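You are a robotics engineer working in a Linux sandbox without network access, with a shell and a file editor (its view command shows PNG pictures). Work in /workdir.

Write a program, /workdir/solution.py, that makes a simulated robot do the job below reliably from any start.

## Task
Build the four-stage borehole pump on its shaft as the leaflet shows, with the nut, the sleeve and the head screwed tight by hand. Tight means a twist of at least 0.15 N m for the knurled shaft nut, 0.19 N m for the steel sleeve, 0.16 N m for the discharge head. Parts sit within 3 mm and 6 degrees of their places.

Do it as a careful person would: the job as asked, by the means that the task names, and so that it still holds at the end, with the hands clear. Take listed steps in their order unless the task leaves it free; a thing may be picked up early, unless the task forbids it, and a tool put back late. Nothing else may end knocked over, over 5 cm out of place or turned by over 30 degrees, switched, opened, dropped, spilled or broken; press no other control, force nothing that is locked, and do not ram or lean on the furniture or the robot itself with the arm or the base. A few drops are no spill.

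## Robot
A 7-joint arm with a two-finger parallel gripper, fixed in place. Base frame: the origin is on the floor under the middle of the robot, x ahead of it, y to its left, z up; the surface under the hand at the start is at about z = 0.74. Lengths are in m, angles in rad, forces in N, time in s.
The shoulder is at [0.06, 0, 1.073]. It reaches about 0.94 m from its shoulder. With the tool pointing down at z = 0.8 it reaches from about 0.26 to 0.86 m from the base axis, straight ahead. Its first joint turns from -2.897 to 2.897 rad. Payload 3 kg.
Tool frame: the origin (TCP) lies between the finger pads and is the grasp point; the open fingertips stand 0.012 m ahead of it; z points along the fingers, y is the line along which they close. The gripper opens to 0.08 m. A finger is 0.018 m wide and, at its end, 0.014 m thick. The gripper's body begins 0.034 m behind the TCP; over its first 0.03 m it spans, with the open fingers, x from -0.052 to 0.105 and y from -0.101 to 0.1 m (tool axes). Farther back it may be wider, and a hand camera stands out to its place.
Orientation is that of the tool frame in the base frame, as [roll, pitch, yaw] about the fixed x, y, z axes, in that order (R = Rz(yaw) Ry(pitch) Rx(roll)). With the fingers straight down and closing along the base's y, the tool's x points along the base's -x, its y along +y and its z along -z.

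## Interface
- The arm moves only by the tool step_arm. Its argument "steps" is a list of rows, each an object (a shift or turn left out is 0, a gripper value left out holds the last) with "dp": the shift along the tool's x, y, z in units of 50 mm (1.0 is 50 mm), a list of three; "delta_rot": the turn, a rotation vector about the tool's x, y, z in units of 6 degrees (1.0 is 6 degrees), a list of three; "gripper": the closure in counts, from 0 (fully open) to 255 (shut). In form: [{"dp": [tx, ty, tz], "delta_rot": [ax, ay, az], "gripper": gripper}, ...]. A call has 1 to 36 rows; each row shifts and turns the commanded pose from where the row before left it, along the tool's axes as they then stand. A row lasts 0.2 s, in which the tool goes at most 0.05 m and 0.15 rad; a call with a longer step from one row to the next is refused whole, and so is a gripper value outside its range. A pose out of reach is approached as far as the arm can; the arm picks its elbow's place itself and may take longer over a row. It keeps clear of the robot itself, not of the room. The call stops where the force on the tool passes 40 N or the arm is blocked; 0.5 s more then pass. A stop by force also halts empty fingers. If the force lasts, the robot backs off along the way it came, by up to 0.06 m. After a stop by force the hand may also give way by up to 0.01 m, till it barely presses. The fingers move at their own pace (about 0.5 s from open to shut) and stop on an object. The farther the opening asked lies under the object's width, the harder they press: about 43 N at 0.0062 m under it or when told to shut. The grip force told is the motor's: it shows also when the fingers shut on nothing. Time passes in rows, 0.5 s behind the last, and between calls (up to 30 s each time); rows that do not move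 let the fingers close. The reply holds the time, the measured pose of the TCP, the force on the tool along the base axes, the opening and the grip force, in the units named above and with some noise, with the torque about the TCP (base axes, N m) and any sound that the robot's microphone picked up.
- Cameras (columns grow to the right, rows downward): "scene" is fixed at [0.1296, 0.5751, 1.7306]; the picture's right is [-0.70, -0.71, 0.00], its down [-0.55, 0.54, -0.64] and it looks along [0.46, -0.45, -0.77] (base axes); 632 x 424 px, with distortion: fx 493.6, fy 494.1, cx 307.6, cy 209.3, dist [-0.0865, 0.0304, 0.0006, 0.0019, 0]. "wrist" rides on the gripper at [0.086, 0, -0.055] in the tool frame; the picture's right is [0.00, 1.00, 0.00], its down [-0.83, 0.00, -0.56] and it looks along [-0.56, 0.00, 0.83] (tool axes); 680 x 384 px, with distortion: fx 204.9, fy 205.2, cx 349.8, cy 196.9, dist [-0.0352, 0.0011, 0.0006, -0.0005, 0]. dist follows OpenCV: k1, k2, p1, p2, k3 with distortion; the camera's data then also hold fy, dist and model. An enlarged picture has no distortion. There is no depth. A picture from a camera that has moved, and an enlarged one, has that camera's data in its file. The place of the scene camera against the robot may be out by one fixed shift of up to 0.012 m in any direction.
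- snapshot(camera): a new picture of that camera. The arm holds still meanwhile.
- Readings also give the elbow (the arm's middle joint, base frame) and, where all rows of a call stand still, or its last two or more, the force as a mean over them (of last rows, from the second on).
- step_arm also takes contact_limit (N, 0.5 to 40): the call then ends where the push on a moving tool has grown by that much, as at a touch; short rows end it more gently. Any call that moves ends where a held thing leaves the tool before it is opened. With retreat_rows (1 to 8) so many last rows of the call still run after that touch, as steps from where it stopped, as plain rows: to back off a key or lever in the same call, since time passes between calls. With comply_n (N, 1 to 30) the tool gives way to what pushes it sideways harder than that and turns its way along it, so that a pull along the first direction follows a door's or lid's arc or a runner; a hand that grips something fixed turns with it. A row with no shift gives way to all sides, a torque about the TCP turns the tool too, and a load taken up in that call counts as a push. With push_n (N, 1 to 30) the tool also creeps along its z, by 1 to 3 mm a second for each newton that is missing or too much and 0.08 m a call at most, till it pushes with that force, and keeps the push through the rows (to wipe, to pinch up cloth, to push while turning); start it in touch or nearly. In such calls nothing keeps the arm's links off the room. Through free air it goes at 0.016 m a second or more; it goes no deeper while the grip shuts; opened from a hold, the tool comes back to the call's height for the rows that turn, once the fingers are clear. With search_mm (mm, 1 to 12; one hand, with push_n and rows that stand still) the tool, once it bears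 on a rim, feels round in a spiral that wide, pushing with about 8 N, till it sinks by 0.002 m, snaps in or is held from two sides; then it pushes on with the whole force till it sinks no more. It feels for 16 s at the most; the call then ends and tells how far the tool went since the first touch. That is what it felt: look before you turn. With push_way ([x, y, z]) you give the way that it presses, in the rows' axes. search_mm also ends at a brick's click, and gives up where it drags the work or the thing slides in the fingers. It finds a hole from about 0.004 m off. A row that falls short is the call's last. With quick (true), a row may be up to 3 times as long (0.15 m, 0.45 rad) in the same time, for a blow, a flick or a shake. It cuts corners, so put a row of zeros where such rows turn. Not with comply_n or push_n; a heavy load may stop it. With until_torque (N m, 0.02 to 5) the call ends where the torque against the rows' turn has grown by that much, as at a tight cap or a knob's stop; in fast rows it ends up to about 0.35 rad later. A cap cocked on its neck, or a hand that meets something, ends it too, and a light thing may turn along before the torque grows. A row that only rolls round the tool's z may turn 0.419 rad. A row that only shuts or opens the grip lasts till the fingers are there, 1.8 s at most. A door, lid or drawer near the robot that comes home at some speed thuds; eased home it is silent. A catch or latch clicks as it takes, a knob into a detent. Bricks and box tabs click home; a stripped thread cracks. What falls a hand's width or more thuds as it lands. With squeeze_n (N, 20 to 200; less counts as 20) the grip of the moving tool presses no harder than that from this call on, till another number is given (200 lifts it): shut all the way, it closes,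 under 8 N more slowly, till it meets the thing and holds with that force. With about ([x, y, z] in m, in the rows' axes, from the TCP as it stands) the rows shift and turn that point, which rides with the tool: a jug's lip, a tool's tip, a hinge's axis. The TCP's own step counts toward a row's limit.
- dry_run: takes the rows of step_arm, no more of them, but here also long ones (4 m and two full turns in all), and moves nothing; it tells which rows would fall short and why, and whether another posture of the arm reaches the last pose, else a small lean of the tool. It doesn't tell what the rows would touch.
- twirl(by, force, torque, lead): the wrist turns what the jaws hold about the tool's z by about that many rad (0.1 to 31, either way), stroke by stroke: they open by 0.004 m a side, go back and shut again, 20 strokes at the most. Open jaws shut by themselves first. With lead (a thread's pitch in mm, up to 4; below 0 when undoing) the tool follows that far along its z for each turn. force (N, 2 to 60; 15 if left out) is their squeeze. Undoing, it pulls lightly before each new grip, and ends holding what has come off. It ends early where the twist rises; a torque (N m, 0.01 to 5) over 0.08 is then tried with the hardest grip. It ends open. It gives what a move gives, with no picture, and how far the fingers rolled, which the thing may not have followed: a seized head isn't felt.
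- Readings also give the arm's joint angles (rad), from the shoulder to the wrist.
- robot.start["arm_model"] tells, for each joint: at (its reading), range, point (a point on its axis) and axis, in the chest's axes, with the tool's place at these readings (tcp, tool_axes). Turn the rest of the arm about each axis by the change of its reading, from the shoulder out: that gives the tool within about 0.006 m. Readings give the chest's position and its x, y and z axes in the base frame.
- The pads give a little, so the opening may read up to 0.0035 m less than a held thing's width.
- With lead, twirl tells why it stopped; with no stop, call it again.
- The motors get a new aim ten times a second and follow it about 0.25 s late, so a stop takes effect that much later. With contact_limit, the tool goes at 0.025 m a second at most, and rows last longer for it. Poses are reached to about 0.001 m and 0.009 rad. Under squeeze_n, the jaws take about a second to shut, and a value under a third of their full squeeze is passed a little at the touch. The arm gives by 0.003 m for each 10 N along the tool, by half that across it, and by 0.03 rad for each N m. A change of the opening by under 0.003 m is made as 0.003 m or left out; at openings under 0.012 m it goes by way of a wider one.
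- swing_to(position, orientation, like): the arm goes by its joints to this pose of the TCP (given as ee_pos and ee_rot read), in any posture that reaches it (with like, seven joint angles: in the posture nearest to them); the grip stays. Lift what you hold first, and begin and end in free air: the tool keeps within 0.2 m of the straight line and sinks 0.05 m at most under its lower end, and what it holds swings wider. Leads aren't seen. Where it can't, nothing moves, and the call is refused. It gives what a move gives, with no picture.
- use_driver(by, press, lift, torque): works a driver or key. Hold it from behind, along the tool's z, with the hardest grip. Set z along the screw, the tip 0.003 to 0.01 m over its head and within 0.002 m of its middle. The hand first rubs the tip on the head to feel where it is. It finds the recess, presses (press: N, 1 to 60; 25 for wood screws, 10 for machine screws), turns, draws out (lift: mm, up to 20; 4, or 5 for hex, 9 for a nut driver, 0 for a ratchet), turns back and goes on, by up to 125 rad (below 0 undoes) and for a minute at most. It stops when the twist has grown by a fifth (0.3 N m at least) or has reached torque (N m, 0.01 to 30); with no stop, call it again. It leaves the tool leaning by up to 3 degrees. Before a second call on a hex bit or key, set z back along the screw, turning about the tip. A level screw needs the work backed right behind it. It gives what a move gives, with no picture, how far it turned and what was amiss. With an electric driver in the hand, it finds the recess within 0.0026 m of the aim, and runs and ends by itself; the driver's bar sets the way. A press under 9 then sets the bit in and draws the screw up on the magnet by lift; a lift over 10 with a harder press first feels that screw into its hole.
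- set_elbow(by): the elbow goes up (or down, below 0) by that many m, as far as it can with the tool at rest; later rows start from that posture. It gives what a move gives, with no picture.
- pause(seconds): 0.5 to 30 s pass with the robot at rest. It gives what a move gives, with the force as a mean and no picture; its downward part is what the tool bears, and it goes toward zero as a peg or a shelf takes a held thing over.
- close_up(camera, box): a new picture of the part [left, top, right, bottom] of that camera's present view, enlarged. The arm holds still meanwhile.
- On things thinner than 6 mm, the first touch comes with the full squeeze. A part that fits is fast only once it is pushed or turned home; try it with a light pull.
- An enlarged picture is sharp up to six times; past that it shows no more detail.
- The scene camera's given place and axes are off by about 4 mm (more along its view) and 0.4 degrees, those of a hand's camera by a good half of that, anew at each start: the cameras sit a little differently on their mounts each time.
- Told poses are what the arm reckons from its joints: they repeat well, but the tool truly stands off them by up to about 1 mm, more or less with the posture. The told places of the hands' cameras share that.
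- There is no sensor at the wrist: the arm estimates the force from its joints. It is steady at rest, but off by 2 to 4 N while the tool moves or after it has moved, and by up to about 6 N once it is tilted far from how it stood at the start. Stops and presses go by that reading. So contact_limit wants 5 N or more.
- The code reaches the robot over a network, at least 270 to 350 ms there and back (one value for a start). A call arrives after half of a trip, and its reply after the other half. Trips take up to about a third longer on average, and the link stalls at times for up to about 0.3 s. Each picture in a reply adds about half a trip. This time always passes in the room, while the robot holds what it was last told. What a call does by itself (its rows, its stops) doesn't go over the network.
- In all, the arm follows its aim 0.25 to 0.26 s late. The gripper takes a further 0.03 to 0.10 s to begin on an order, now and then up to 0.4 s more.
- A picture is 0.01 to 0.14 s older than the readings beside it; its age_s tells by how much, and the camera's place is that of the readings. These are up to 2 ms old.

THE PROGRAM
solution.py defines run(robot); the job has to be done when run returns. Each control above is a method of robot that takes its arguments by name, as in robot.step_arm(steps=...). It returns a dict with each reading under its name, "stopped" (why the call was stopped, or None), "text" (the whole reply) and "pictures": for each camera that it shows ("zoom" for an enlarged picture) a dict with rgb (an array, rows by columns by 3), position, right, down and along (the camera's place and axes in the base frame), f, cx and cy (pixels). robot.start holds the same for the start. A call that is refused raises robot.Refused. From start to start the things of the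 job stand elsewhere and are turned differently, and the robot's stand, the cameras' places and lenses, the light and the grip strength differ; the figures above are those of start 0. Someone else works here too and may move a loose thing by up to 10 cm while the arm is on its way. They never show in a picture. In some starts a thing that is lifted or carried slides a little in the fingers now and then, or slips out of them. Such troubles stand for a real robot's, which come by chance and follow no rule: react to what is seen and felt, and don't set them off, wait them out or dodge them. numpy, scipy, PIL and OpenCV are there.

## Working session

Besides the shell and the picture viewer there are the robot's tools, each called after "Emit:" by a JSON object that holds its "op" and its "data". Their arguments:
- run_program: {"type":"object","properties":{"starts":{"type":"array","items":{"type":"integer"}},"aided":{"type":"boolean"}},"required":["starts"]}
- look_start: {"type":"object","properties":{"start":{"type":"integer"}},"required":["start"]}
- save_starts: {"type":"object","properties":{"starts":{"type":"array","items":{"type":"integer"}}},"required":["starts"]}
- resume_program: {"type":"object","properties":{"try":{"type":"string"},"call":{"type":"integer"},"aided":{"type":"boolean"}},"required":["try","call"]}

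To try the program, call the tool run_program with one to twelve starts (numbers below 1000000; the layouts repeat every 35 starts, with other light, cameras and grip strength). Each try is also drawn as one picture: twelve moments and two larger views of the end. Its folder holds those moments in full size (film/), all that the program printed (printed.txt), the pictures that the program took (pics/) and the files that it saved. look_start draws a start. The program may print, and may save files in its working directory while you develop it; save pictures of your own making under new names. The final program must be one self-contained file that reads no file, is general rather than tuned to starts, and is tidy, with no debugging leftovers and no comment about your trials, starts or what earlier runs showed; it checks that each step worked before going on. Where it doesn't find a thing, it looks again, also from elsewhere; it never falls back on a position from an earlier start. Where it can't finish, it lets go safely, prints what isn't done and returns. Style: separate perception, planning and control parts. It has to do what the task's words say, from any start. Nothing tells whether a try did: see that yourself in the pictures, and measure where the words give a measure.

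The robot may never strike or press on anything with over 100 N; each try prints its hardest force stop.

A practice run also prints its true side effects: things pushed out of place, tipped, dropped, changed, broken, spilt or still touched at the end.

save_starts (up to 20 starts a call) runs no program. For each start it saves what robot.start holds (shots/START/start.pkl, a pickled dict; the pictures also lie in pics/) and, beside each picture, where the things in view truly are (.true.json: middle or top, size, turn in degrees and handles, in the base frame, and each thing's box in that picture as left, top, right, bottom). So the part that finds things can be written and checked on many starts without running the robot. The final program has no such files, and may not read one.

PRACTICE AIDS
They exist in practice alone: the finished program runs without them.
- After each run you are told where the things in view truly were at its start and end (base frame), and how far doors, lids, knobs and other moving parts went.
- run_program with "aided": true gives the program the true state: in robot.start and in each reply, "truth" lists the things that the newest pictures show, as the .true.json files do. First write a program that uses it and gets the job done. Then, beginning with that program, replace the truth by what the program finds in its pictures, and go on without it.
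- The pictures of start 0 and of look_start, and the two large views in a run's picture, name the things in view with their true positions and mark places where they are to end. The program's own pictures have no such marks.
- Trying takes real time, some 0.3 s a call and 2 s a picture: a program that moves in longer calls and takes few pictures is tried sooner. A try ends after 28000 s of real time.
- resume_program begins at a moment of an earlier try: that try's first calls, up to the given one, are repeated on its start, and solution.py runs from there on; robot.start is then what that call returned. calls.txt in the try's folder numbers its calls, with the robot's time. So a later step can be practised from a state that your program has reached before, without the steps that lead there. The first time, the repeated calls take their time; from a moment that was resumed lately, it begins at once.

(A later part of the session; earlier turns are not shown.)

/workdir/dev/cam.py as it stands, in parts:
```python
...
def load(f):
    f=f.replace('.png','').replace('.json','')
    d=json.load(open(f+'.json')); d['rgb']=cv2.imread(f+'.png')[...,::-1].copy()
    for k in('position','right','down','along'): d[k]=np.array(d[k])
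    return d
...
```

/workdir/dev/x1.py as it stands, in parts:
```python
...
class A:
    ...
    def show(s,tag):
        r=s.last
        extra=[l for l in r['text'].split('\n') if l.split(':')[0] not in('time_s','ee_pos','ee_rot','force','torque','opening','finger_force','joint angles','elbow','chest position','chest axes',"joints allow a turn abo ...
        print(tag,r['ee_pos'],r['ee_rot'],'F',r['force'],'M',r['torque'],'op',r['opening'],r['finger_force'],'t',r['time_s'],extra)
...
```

View /tmp/a.png

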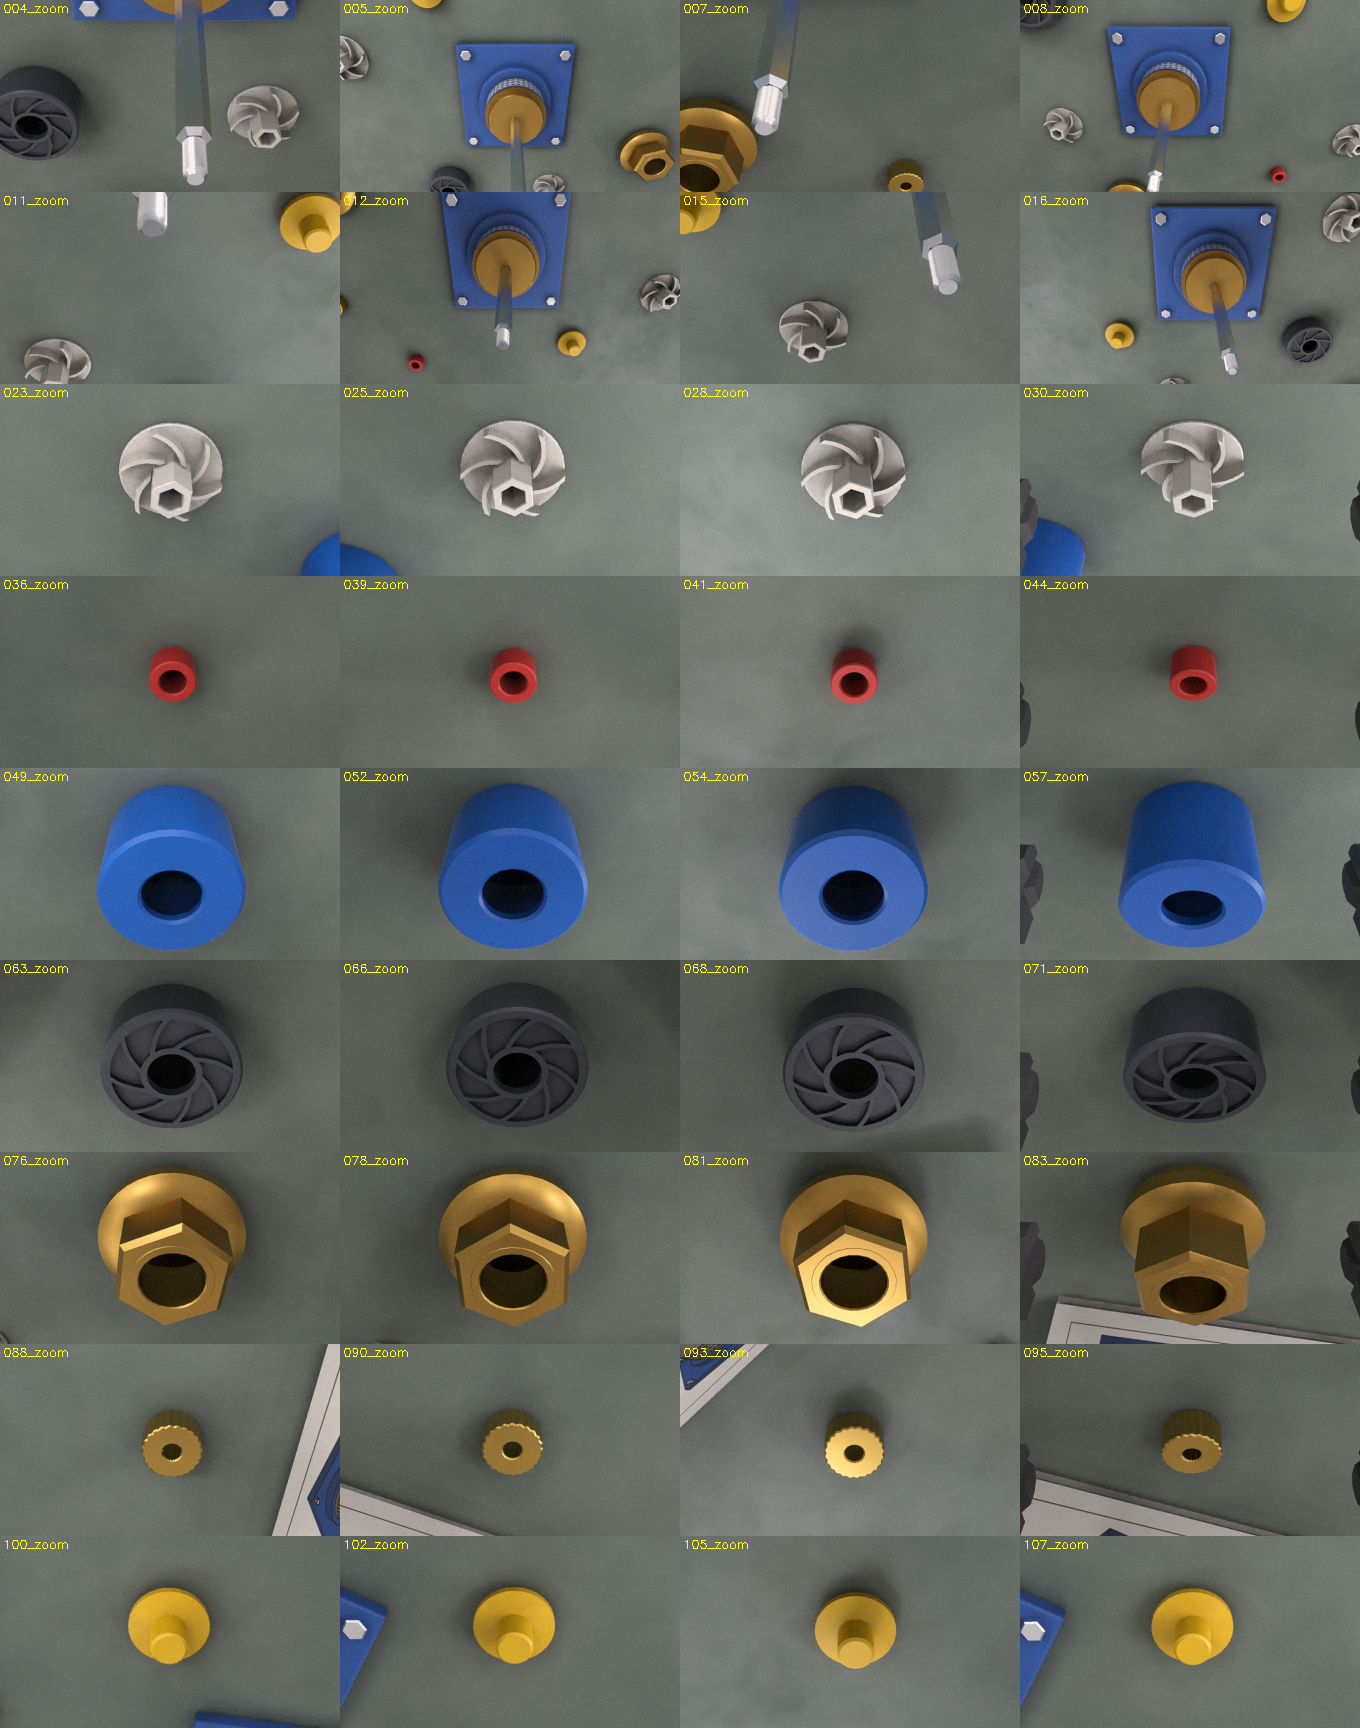

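```bash
cd /workdir; cat > dev/src/10_head.py <<'E'
"""Builds the four-stage borehole pump on its shaft.

Parts of the program:
  shapes      what the parts look like and how they are held
  perception  colour survey of the bench, edge fits of single parts, camera calibration
  planning    reach, clearance, choice of grasps and of free places
  control     arm motions
  job         the steps of the leaflet, each checked before the next
"""
from dataclasses import dataclass, field

import cv2
import numpy as np
from scipy.spatial.transform import Rotation

MM = 1e-3
DEG = np.pi / 180
TABLE_Z = 0.74
UP = np.array([0.0, 0.0, 1.0])


class Trouble(Exception):
    """A step did not work."""


def rot(vector):
    return Rotation.from_rotvec(vector).as_matrix()


def rotvec(matrix):
    return Rotation.from_matrix(matrix).as_rotvec()


def rot_z(angle):
    return rot([0, 0, angle])


def unit(v):
    return v / np.maximum(np.linalg.norm(v, axis=-1, keepdims=True), 1e-12)


def wrap(angle, period=2 * np.pi):
    return (angle + period / 2) % period - period / 2


def level(angle):
    """The horizontal unit vector with this heading."""
    return np.array([np.cos(angle), np.sin(angle), 0.0])


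def heading(v):
    return np.arctan2(v[1], v[0])


def gap(a, b):
    """Horizontal distance."""
    return float(np.hypot(a[0] - b[0], a[1] - b[1]))


def lean_of(R):
    """Angle between a frame's z axis and the vertical."""
    return float(np.arccos(np.clip(R[2, 2], -1, 1)))


@dataclass
class Pose:
    p: np.ndarray
    R: np.ndarray = field(default_factory=lambda: np.eye(3))

    def __matmul__(self, other):
        return Pose(self.p + self.R @ other.p, self.R @ other.R)

    def inverse(self):
        return Pose(-self.R.T @ self.p, self.R.T)

    def apply(self, points):
        return points @ self.R.T + self.p

    def shifted(self, by):
        return Pose(self.p + by, self.R)

    def at_height(self, z):
        return Pose(np.array([self.p[0], self.p[1], z]), self.R)


E
cat > dev/src/20_shapes.py <<'E'
# ======================================================================================
# Shapes (sizes in mm, z up from the foot; a polygon's radius is taken across its flats)
# ======================================================================================

def rim(radius, z, sides=0, centre=(0, 0), turn=0.0):
    """Points and tangents of a level circle, or of a polygon with a corner at `turn`."""
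    count = 12 * int(np.clip(radius / 3, 3, 8))
    a = (np.arange(count) + 0.5) / count * 2 * np.pi
    normal = (np.floor(a * sides / (2 * np.pi)) + 0.5) * 2 * np.pi / sides if sides else a
    r = radius / np.cos(a - normal)
    a, normal = a + turn, normal + turn
    points = np.c_[centre[0] + r * np.cos(a), centre[1] + r * np.sin(a), np.full(count, z)]
    return points * MM, np.c_[-np.sin(normal), np.cos(normal), np.zeros(count)]


def line(a, b, count):
    a, b = np.array(a, float), np.array(b, float)
    share = (np.arange(count)[:, None] + 0.5) / count
    return (a + share * (b - a)) * MM, np.tile(unit(b - a), (count, 1))


def hex_ridges(r0, z0, r1, z1, count):
    corners = [level(k * 60 * DEG) / np.cos(30 * DEG) for k in range(6)]
    return [line(c * r0 + z0 * UP, c * r1 + z1 * UP, count) for c in corners]


class Shape:
    """A stack of bodies (z0, z1, r0, r1, sides), less bores, with the edges that show."""

    def __init__(self, bodies, edges, bores=()):
        self.bodies, self.bores = bodies, bores
        self.points = np.vstack([e[0] for e in edges])
        self.tangents = np.vstack([e[1] for e in edges])
        self.height = max(b[1] for b in bodies) * MM
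        self.radius = max(max(b[2:4]) for b in bodies) * MM

    @staticmethod
    def _within(points, bodies, margin):
        x, y, z = np.moveaxis(points / MM, -1, 0)
        distance, angle = np.hypot(x, y), np.arctan2(y, x)
        found = np.zeros(z.shape, bool)
        for z0, z1, r0, r1, sides in bodies:
            reach = distance
            if sides:
                corner = np.pi / 4 if sides == 4 else 0.0
                reach = distance * np.cos((angle - corner) % (2 * np.pi / sides) - np.pi / sides)
            found |= (z > z0 + margin / 2) & (z < z1 - margin / 2) & (
                reach < r0 + (r1 - r0) * (z - z0) / (z1 - z0) - margin)
        return found

    def contains(self, points):
        return self._within(points, self.bodies, 0.2) & ~self._within(points, self.bores, -0.2)

    def visible_edges(self, eye):
        """Points and tangents of the edges and flanks seen from `eye` (the shape's frame)."""
        edges = [(self.points, self.tangents)]
        distance = np.hypot(*eye[:2]) / MM
        for z0, z1, r0, r1, sides in self.bodies:
            if not sides and r0 == r1 and z1 - z0 > 5 and distance > 1.2 * r0:
                for side in (-1, 1):
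                    foot = r0 * level(heading(eye) + side * np.arccos(r0 / distance))
                    edges.append(line(foot + z0 * UP, foot + z1 * UP, int(min(z1 - z0, 60) / 1.5)))
        points, tangents = (np.vstack(e) for e in zip(*edges))
        steps = np.geomspace(0.7 * MM, 2 * self.radius + self.height, 36)
        rays = points[:, None] + unit(eye - points)[:, None] * steps[:, None]
        seen = ~self.contains(rays).any(axis=1)
        return points[seen], tangents[seen]


IMPELLER_SHAPE = Shape(
    [(0, 1.5, 20, 20, 0), (0, 22, 7, 7, 6)],
    [rim(20, 1.0), rim(7, 22, 6), rim(4.2, 22, 6), *hex_ridges(7, 10, 7, 21.5, 6)],
    [(0, 22, 4.2, 4.2, 6)])
BOWL_SHAPE = Shape(
    [(0, 21, 25, 25, 0), (20, 22, 26, 24, 0)],
    [rim(25, 0.3), rim(25, 21), rim(21.5, 22), rim(8.5, 22)],
    [(0, 22, 8.5, 8.5, 0)])
BUSH_SHAPE = Shape(
    [(0, 12, 8.5, 8.5, 0)],
    [rim(8.5, 0.3), rim(8.5, 11.6), rim(4.9, 11.8)],
    [(0, 12, 4.9, 4.9, 0)])
NUT_SHAPE = Shape(
    [(0, 12, 10.8, 10.8, 0)],
    [rim(10.8, 0.3), rim(10.8, 11.7), rim(3.4, 11.8)],
    [(0, 12, 3.2, 3.2, 0)])
SEAT_SHAPE = Shape(
    [(0, 35.5, 25, 25, 0), (34, 37, 26.5, 23.5, 0)],
    [rim(25, 0.3), rim(25, 35.5), rim(10.5, 36)],
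    [(0, 37, 10.5, 10.5, 0)])
VALVE_SHAPE = Shape(
    [(0, 5, 9.5, 9.5, 0), (5, 8, 16, 16, 0), (7, 23, 7, 7, 0), (22, 24, 8, 6, 0)],
    [rim(16, 5), rim(16, 8), rim(7, 23), rim(6, 24)])
HEAD_SHAPE = Shape(
    [(0, 8, 25.5, 25.5, 0), (8, 13, 28, 28, 0), (12, 36, 19, 19, 6), (34, 38, 21, 17, 6)],
    [rim(28, 8), rim(28, 13), rim(19, 36, 6), rim(17, 38, 6), rim(11.2, 38),
     *hex_ridges(19, 18, 19, 36, 8)],
    [(0, 38, 11.2, 11.2, 0)])
SLEEVE_SHAPE = Shape(
    [(0, 141, 28, 28, 0)],
    [rim(28, 0), rim(26, 0), rim(28, 141), rim(26, 141)],
    [(0, 141, 26, 26, 0)])

BOLTS = [(x, y) for x in (-46, 46) for y in (-46, 46)]
STAND_SHAPE = Shape(
    [(0, 8, 54, 54, 4), (7, 16, 36, 36, 0), (15, 45, 28, 28, 0), (44, 51.5, 25.5, 25.5, 0),
     (52, 152, 4.3, 4.3, 0)],
    [rim(54, 7.5, 4, turn=45 * DEG), rim(28, 45), rim(24, 53), rim(2, 165),
     *(rim(4.7, 12, centre=b) for b in BOLTS)])
SHAFT_SHAPE = Shape(
    [(53, 151, 4, 4, 6), (150, 153.5, 4.4, 2.9, 6), (153, 164, 3, 3, 0)],
    [rim(4, 151, 6), rim(2.9, 153.5, 6), *hex_ridges(4, 151, 2.9, 153.5, 4),
     *hex_ridges(4, 115, 4, 151, 10)])


E
cat > dev/src/30_fit.py <<'E'
# ======================================================================================
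# Perception: cameras and edge fits
# ======================================================================================

class View:
    """A picture with its camera. `mount` corrects the camera's told place and axes;
    `screen` tells which base-frame points the robot's own hand hides from it."""

    def __init__(self, picture, mount=np.zeros(6), screen=None):
        self.rgb = picture["rgb"]
        self.size = np.array(self.rgb.shape[1::-1])
        self.told = Pose(np.array(picture["position"], float),
                         np.array([picture[k] for k in ("right", "down", "along")], float).T)
        self.focal = np.array([picture["f"], picture.get("fy", picture["f"])], float)
        self.centre = np.array([picture["cx"], picture["cy"]], float)
        self.dist = np.array(picture.get("dist", np.zeros(5)), float)
        self.screen = screen
        self._gradients = {}
        self.set_mount(mount)

    def set_mount(self, mount):
        self.pose = self.told @ Pose(mount[:3], rot(mount[3:]))

    def project(self, points):
        """Pixels of base-frame points; points behind the camera fall far outside."""
        local = (points - self.pose.p) @ self.pose.R
        x, y = np.moveaxis(local[..., :2] / np.maximum(local[..., 2:], 1e-4), -1, 0)
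        if self.dist.any():
            k1, k2, p1, p2, k3 = self.dist
            r2 = np.minimum(x * x + y * y, 6.0)
            k = 1 + r2 * (k1 + r2 * (k2 + r2 * k3))
            x, y = (x * k + 2 * p1 * x * y + p2 * (r2 + 2 * x * x),
                    y * k + p1 * (r2 + 2 * y * y) + 2 * p2 * x * y)
        return self.centre + self.focal * np.stack([x, y], axis=-1)

    def in_frame(self, pixels, margin=2):
        return ((pixels >= margin) & (pixels <= self.size - 1 - margin)).all(axis=-1)

    def shows(self, points):
        shown = self.in_frame(self.project(points))
        return shown & ~self.screen(points) if self.screen else shown

    def scale_at(self, point):
        """Pixels per metre."""
        return self.focal[0] / max((point - self.pose.p) @ self.pose.R[:, 2], 0.01)

    def normals(self, points, tangents):
        along = unit(self.project(points + tangents * 1e-4) - self.project(points))
        return along[..., ::-1] * [1, -1]

    def contrast(self, pixels, normals, blur):
        """Strength of the edges at these pixels, across the given normals."""
        if blur not in self._gradients:
            smooth = cv2.GaussianBlur(np.log(self.rgb.astype(np.float32) + 20), (0, 0), blur)
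            self._gradients[blur] = [cv2.Sobel(smooth, cv2.CV_32F, *d, scale=blur / 8)
                                     for d in ((1, 0), (0, 1))]
        gx, gy = (sample(g, pixels) for g in self._gradients[blur])
        return np.linalg.norm(gx * normals[..., :1] + gy * normals[..., 1:], axis=-1)


def sample(image, pixels):
    """Interpolated values of an image at an array of pixels (0 outside of it)."""
    flat = np.clip(pixels.reshape(-1, 2), -1e4, 1e4).astype(np.float32)
    rows = -(-len(flat) // 1024)
    padded = np.resize(flat, (rows, 1024, 2))
    values = cv2.remap(image, padded, None, cv2.INTER_LINEAR)
    return values.reshape(rows * 1024, -1)[:len(flat)].reshape(pixels.shape[:-1] + image.shape[2:])


FAINT_EDGE, CLEAR_EDGE = 0.012, 0.06


def edges_in_view(view, shape, pose):
    points, tangents = shape.visible_edges(pose.inverse().apply(view.pose.p))
    shown = view.shows(pose.apply(points))
    return points[shown], tangents[shown]


def edge_scores(view, shape, pose, shifts, blur):
    """How well the shape's edges lie on the picture's, for each shift of the pose."""
    points, tangents = edges_in_view(view, shape, pose)
    if len(points) < 20:
        return np.zeros(len(shifts))
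    keep = slice(None, None, max(1, len(points) // 120))
    points, tangents = pose.apply(points[keep]), tangents[keep] @ pose.R.T
    normals = view.normals(points, tangents)
    pixels = view.project(points + np.asarray(shifts)[:, None])
    along = view.contrast(pixels, normals[:, ::-1] * [1, -1], blur)
    across = view.contrast(pixels, normals, blur)
    return (np.minimum(across, CLEAR_EDGE) / CLEAR_EDGE * (across > 1.5 * along)).mean(axis=1)


def nearest_edges(view, pixels, normals, width):
    """Offsets along the normals to the edges near these pixels, and the edges' weights."""
    offsets = np.linspace(-width, width, int(4 * width) + 1)
    profile = view.contrast(pixels[:, None] + normals[:, None] * offsets[:, None], normals[:, None], 1.0)
    middle = profile[:, 1:-1]
    peak = (middle >= profile[:, :-2]) & (middle > profile[:, 2:]) & (middle > FAINT_EDGE)
    merit = peak * np.sqrt(middle) * np.exp(-(offsets[1:-1] / width) ** 2)
    row, best = np.arange(len(pixels)), merit.argmax(axis=1)
    left, top, right = (profile[row, best + k] for k in range(3))
    finer = 0.5 * (left - right) / np.minimum(left - 2 * top + right, -1e-9)
    found = offsets[best + 1] + np.clip(finer, -0.5, 0.5) * (offsets[1] - offsets[0])
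    return found, peak[row, best] * np.minimum(top / CLEAR_EDGE, 1.0)


def fit_edges(views, shape, place, start, spread, widths=(8, 5, 3, 2.5)):
    """Adjusts the numbers `start` till the shape at the pose `place(numbers)` lies on the
    edges in the views. `spread` tells how far each number may be expected to be off.
    Returns the numbers and the share of the shape's edges that were found."""
    start, spread = np.array(start, float), np.array(spread, float)
    numbers, share = start.copy(), 0.0
    for width in widths:
        pose = place(numbers)
        edges = [edges_in_view(v, shape, pose) for v in views]
        if sum(len(points) for points, _ in edges) < 30:
            return numbers, 0.0

        def pixels_at(trial):
            placed = place(trial)
            return [v.project(placed.apply(points)) for v, (points, _) in zip(views, edges)]

        for _ in range(3):
            pose = place(numbers)
            normals = [v.normals(pose.apply(p), t @ pose.R.T) for v, (p, t) in zip(views, edges)]
            pixels = pixels_at(numbers)
            hits = [nearest_edges(v, px, n, width) for v, px, n in zip(views, pixels, normals) if len(px)]
            misses, weights = (np.concatenate(h) for h in zip(*hits))
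            slopes = np.array([
                ((np.vstack(pixels_at(numbers + step)) - np.vstack(pixels)) * np.vstack(normals)).sum(axis=1)
                for step in np.diag(spread * 1e-3)]).T / 1e-3
            change = np.zeros(len(numbers))
            for _ in range(4):
                trust = 0.2 * weights / (1 + ((misses - slopes @ change) / (0.3 * width)) ** 2)
                change = np.linalg.solve(slopes.T @ (slopes * trust[:, None]) + np.eye(len(numbers)),
                                         slopes.T @ (trust * misses) - (numbers - start) / spread)
            numbers = numbers + change * spread
            share = float(np.mean((weights > 0) & (np.abs(misses - slopes @ change) < 1.5)))
    place(numbers)
    return numbers, share


E
cat > dev/lib.py <<'E'
import sys,glob,json,os,pickle
sys.path.insert(0,'/workdir/dev')
for _f in sorted(glob.glob('/workdir/dev/src/*.py')): exec(compile(open(_f).read(),_f,'exec'))
from cam import load
np.set_printoptions(precision=4,suppress=True,linewidth=160)
def rundir(run): return glob.glob(f'/workdir/runs/{run:03d}_*')[0]
def pic(run,n): return load(glob.glob(f'{rundir(run)}/pics/{n:03d}_*.png')[0])
def overlay(v,items,sc=1.0):
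    im=cv2.resize(v.rgb,None,fx=sc,fy=sc,interpolation=cv2.INTER_CUBIC)
    for shape,pose in items:
        X,T=edges_in_view(v,shape,pose)
        for p in (v.project(pose.apply(X))+.5)*sc-.5: cv2.circle(im,(int(p[0]*16),int(p[1]*16)),12,(0,255,0),-1,cv2.LINE_AA,4)
    return im
def tile(ims,cols,out='/tmp/a.png',sc=1):
    if sc!=1: ims=[cv2.resize(i,None,fx=sc,fy=sc,interpolation=cv2.INTER_AREA) for i in ims]
    h=max(i.shape[0] for i in ims); w=max(i.shape[1] for i in ims); M=np.zeros((-(-len(ims)//cols)*h,cols*w,3),np.uint8)
    for k,i in enumerate(ims): M[k//cols*h:k//cols*h+i.shape[0],k%cols*w:k%cols*w+i.shape[1]]=i
    cv2.imwrite(out,M[...,::-1])
def peaks(views,pose,rs,zs,sides=0,k=10,shape=None,centres=[(0,0)],turn=0):
    from scipy.ndimage import maximum_filter
    M=np.zeros((len(zs),len(rs)))
    a=(np.arange(72)+.5)/72*2*np.pi; nm=(np.floor(a*sides/(2*np.pi))+.5)*2*np.pi/sides if sides else a
    U=np.c_[np.cos(a+turn),np.sin(a+turn),0*a]/np.cos(a-nm)[:,None]; T=np.c_[-np.sin(nm+turn),np.cos(nm+turn),0*a]@pose.R.T
    for c in centres:
      X=pose.apply((rs[None,:,None,None]*U+zs[:,None,None,None]*UP+[*c,0])*MM)
      for v in views: M+=np.sqrt(v.contrast(v.project(X),v.normals(X,T),.7)).mean(-1)/len(views)/len(centres)
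    I=np.argwhere(M==maximum_filter(M,5)); I=sorted(I,key=lambda i:-M[tuple(i)])[:k]
    return [(round(float(rs[j]),1),round(float(zs[i]),1),round(float(M[i,j]),2)) for i,j in I]
E
cat > /tmp/t.py <<'E'
exec(open('/workdir/dev/lib.py').read())
import time
def calib(views,xy,yaw,q0=np.zeros(6)):
    def place(n):
        for v in views: v.set_mount(n[3:])
        return Pose(np.array([n[0],n[1],TABLE_Z]),rot_z(n[2]))
    n,sh=fit_edges(views,STAND_SHAPE,place,[*xy,yaw,*q0],[.005,.005,.05]+[.003]*3+[.004]*3,widths=(12,12,8,5,3,2.5))
    return n,sh,place(n)
ims=[]
for run,ns,xy in [(5,(5,9,12,16,4,7,11,15,22,24),(.6537,.1)),(13,(5,8,12,16,4,7,11,15),(.588,-.04))]:
    views=[View(pic(run,n)) for n in ns]
    t=time.time()
    if run==13:
        sh=np.array([[x,y,0] for x in np.arange(-20,20,1) for y in np.arange(-20,20,1)])*MM
        sc=sum(edge_scores(v,STAND_SHAPE,Pose(np.array([*xy,.74])),sh,3.) for v in views[:4]); xy=xy+sh[sc.argmax()][:2]; print(xy,sc.max())
    n,sh,P=calib(views,xy,0); print(n,sh,time.time()-t)
    print('round',peaks(views,P,np.arange(20,42,.2),np.arange(0,60,.25),k=14))
    print('sq',peaks(views,P,np.arange(50,60,.1),np.arange(-2,14,.25),4,k=4,turn=np.pi/4))
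    print('bolt',peaks(views,P,np.arange(3,7,.1),np.arange(6,16,.25),0,k=3,centres=BOLTS))
    print('tip',peaks(views,P,np.arange(1,4,.1),np.arange(158,170,.2),k=3))
    ys=np.arange(0,60,1)*DEG
    sc=[sum(edge_scores(v,SHAFT_SHAPE,Pose(P.p,rot_z(y)),np.zeros((1,3)),1.)[0] for v in views) for y in ys]; y=ys[np.argmax(sc)]; print(y/DEG,np.round(sc,1))
    print('hex',peaks(views,Pose(P.p,rot_z(y)),np.arange(2,5,.1),np.arange(145,158,.2),6,k=3))
    ims+=[overlay(v,[(STAND_SHAPE,P),(SHAFT_SHAPE,Pose(P.p,rot_z(y)))]) for v in (views[1],views[5])]
tile(ims,2)
E
python3 /tmp/t.py
```

```text
[ 0.6538  0.1     0.0028  0.0006  0.0018 -0.0014  0.0005  0.0024 -0.002 ] 0.7718058968058968 0.3409745693206787
round [(24.0, 53.0, 0.22), (28.0, 45.0, 0.21), (28.2, 40.0, 0.19), (28.6, 43.0, 0.18), (28.4, 22.0, 0.17), (27.8, 38.0, 0.16), (28.8, 24.2, 0.15), (28.4, 26.2, 0.15), (27.6, 18.0, 0.15), (26.8, 35.0, 0.15), (28.4, 36.0, 0.15), (28.2, 32.0, 0.15), (29.0, 38.8, 0.15), (28.6, 30.2, 0.15)]
sq [(55.4, 5.8, 0.17), (54.7, 7.5, 0.17), (56.7, -1.5, 0.12), (56.2, 11.5, 0.11)]
bolt [(4.6, 10.8, 0.27)]
tip [(3.1, 158.0, 0.11), (3.1, 159.2, 0.1), (2.1, 158.0, 0.09)]
59.00000000000001 [6.1 6.1 6.  5.8 5.6 5.5 5.3 5.2 4.9 4.8 4.7 4.6 4.5 4.3 4.2 4.1 4.1 4.  3.9 3.8 3.8 3.6 3.6 3.5 3.4 3.4 3.4 3.3 3.3 3.2 3.2 3.2 3.2 3.2 3.3 3.4 3.4 3.5 3.6
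 3.8 3.9 4.  4.1 4.2 4.2 4.3 4.5 4.6 4.6 4.7 4.9 5.1 5.3 5.4 5.5 5.7 5.8 6.  6.1 6.1]
hex [(4.0, 150.6, 0.27), (2.0, 148.2, 0.21), (3.0, 153.2, 0.2)]
[ 0.604 -0.05 ] 3.6628755650894056
[ 0.6036 -0.0505 -0.0035 -0.0008 -0.001   0.      0.0013  0.0034  0.0024] 0.8120243531202436 0.3707125186920166
round [(28.0, 45.0, 0.21), (28.6, 42.8, 0.2), (24.0, 52.8, 0.2), (25.0, 51.5, 0.15), (28.4, 21.8, 0.13), (28.8, 27.5, 0.13), (29.0, 28.5, 0.13), (29.4, 33.0, 0.12), (36.0, 17.0, 0.12), (25.4, 29.5, 0.11), (36.2, 11.8, 0.11), (26.4, 29.5, 0.11), (36.0, 9.2, 0.11), (35.6, 20.2, 0.11)]
sq [(55.4, 5.2, 0.17), (54.1, 9.5, 0.14), (54.0, 8.8, 0.14), (56.6, -2.0, 0.13)]
bolt [(4.6, 10.0, 0.3)]
tip [(2.0, 165.0, 0.25), (3.1, 159.6, 0.19), (3.1, 163.4, 0.19)]
0.0 [6.  6.  5.8 5.7 5.6 5.5 5.4 5.2 5.2 5.1 4.9 4.8 4.6 4.6 4.5 4.4 4.3 4.3 4.2 4.2 4.2 4.2 4.1 4.  4.  4.  4.  4.1 4.2 4.2 4.2 4.2 4.1 4.1 4.1 4.1 4.1 4.1 4.2
 4.2 4.2 4.3 4.2 4.3 4.3 4.3 4.3 4.5 4.6 4.7 4.8 4.9 5.1 5.2 5.4 5.6 5.8 5.9 6.  6. ]
hex [(4.0, 150.8, 0.24), (2.9, 153.6, 0.22), (3.1, 156.8, 0.17)]
```

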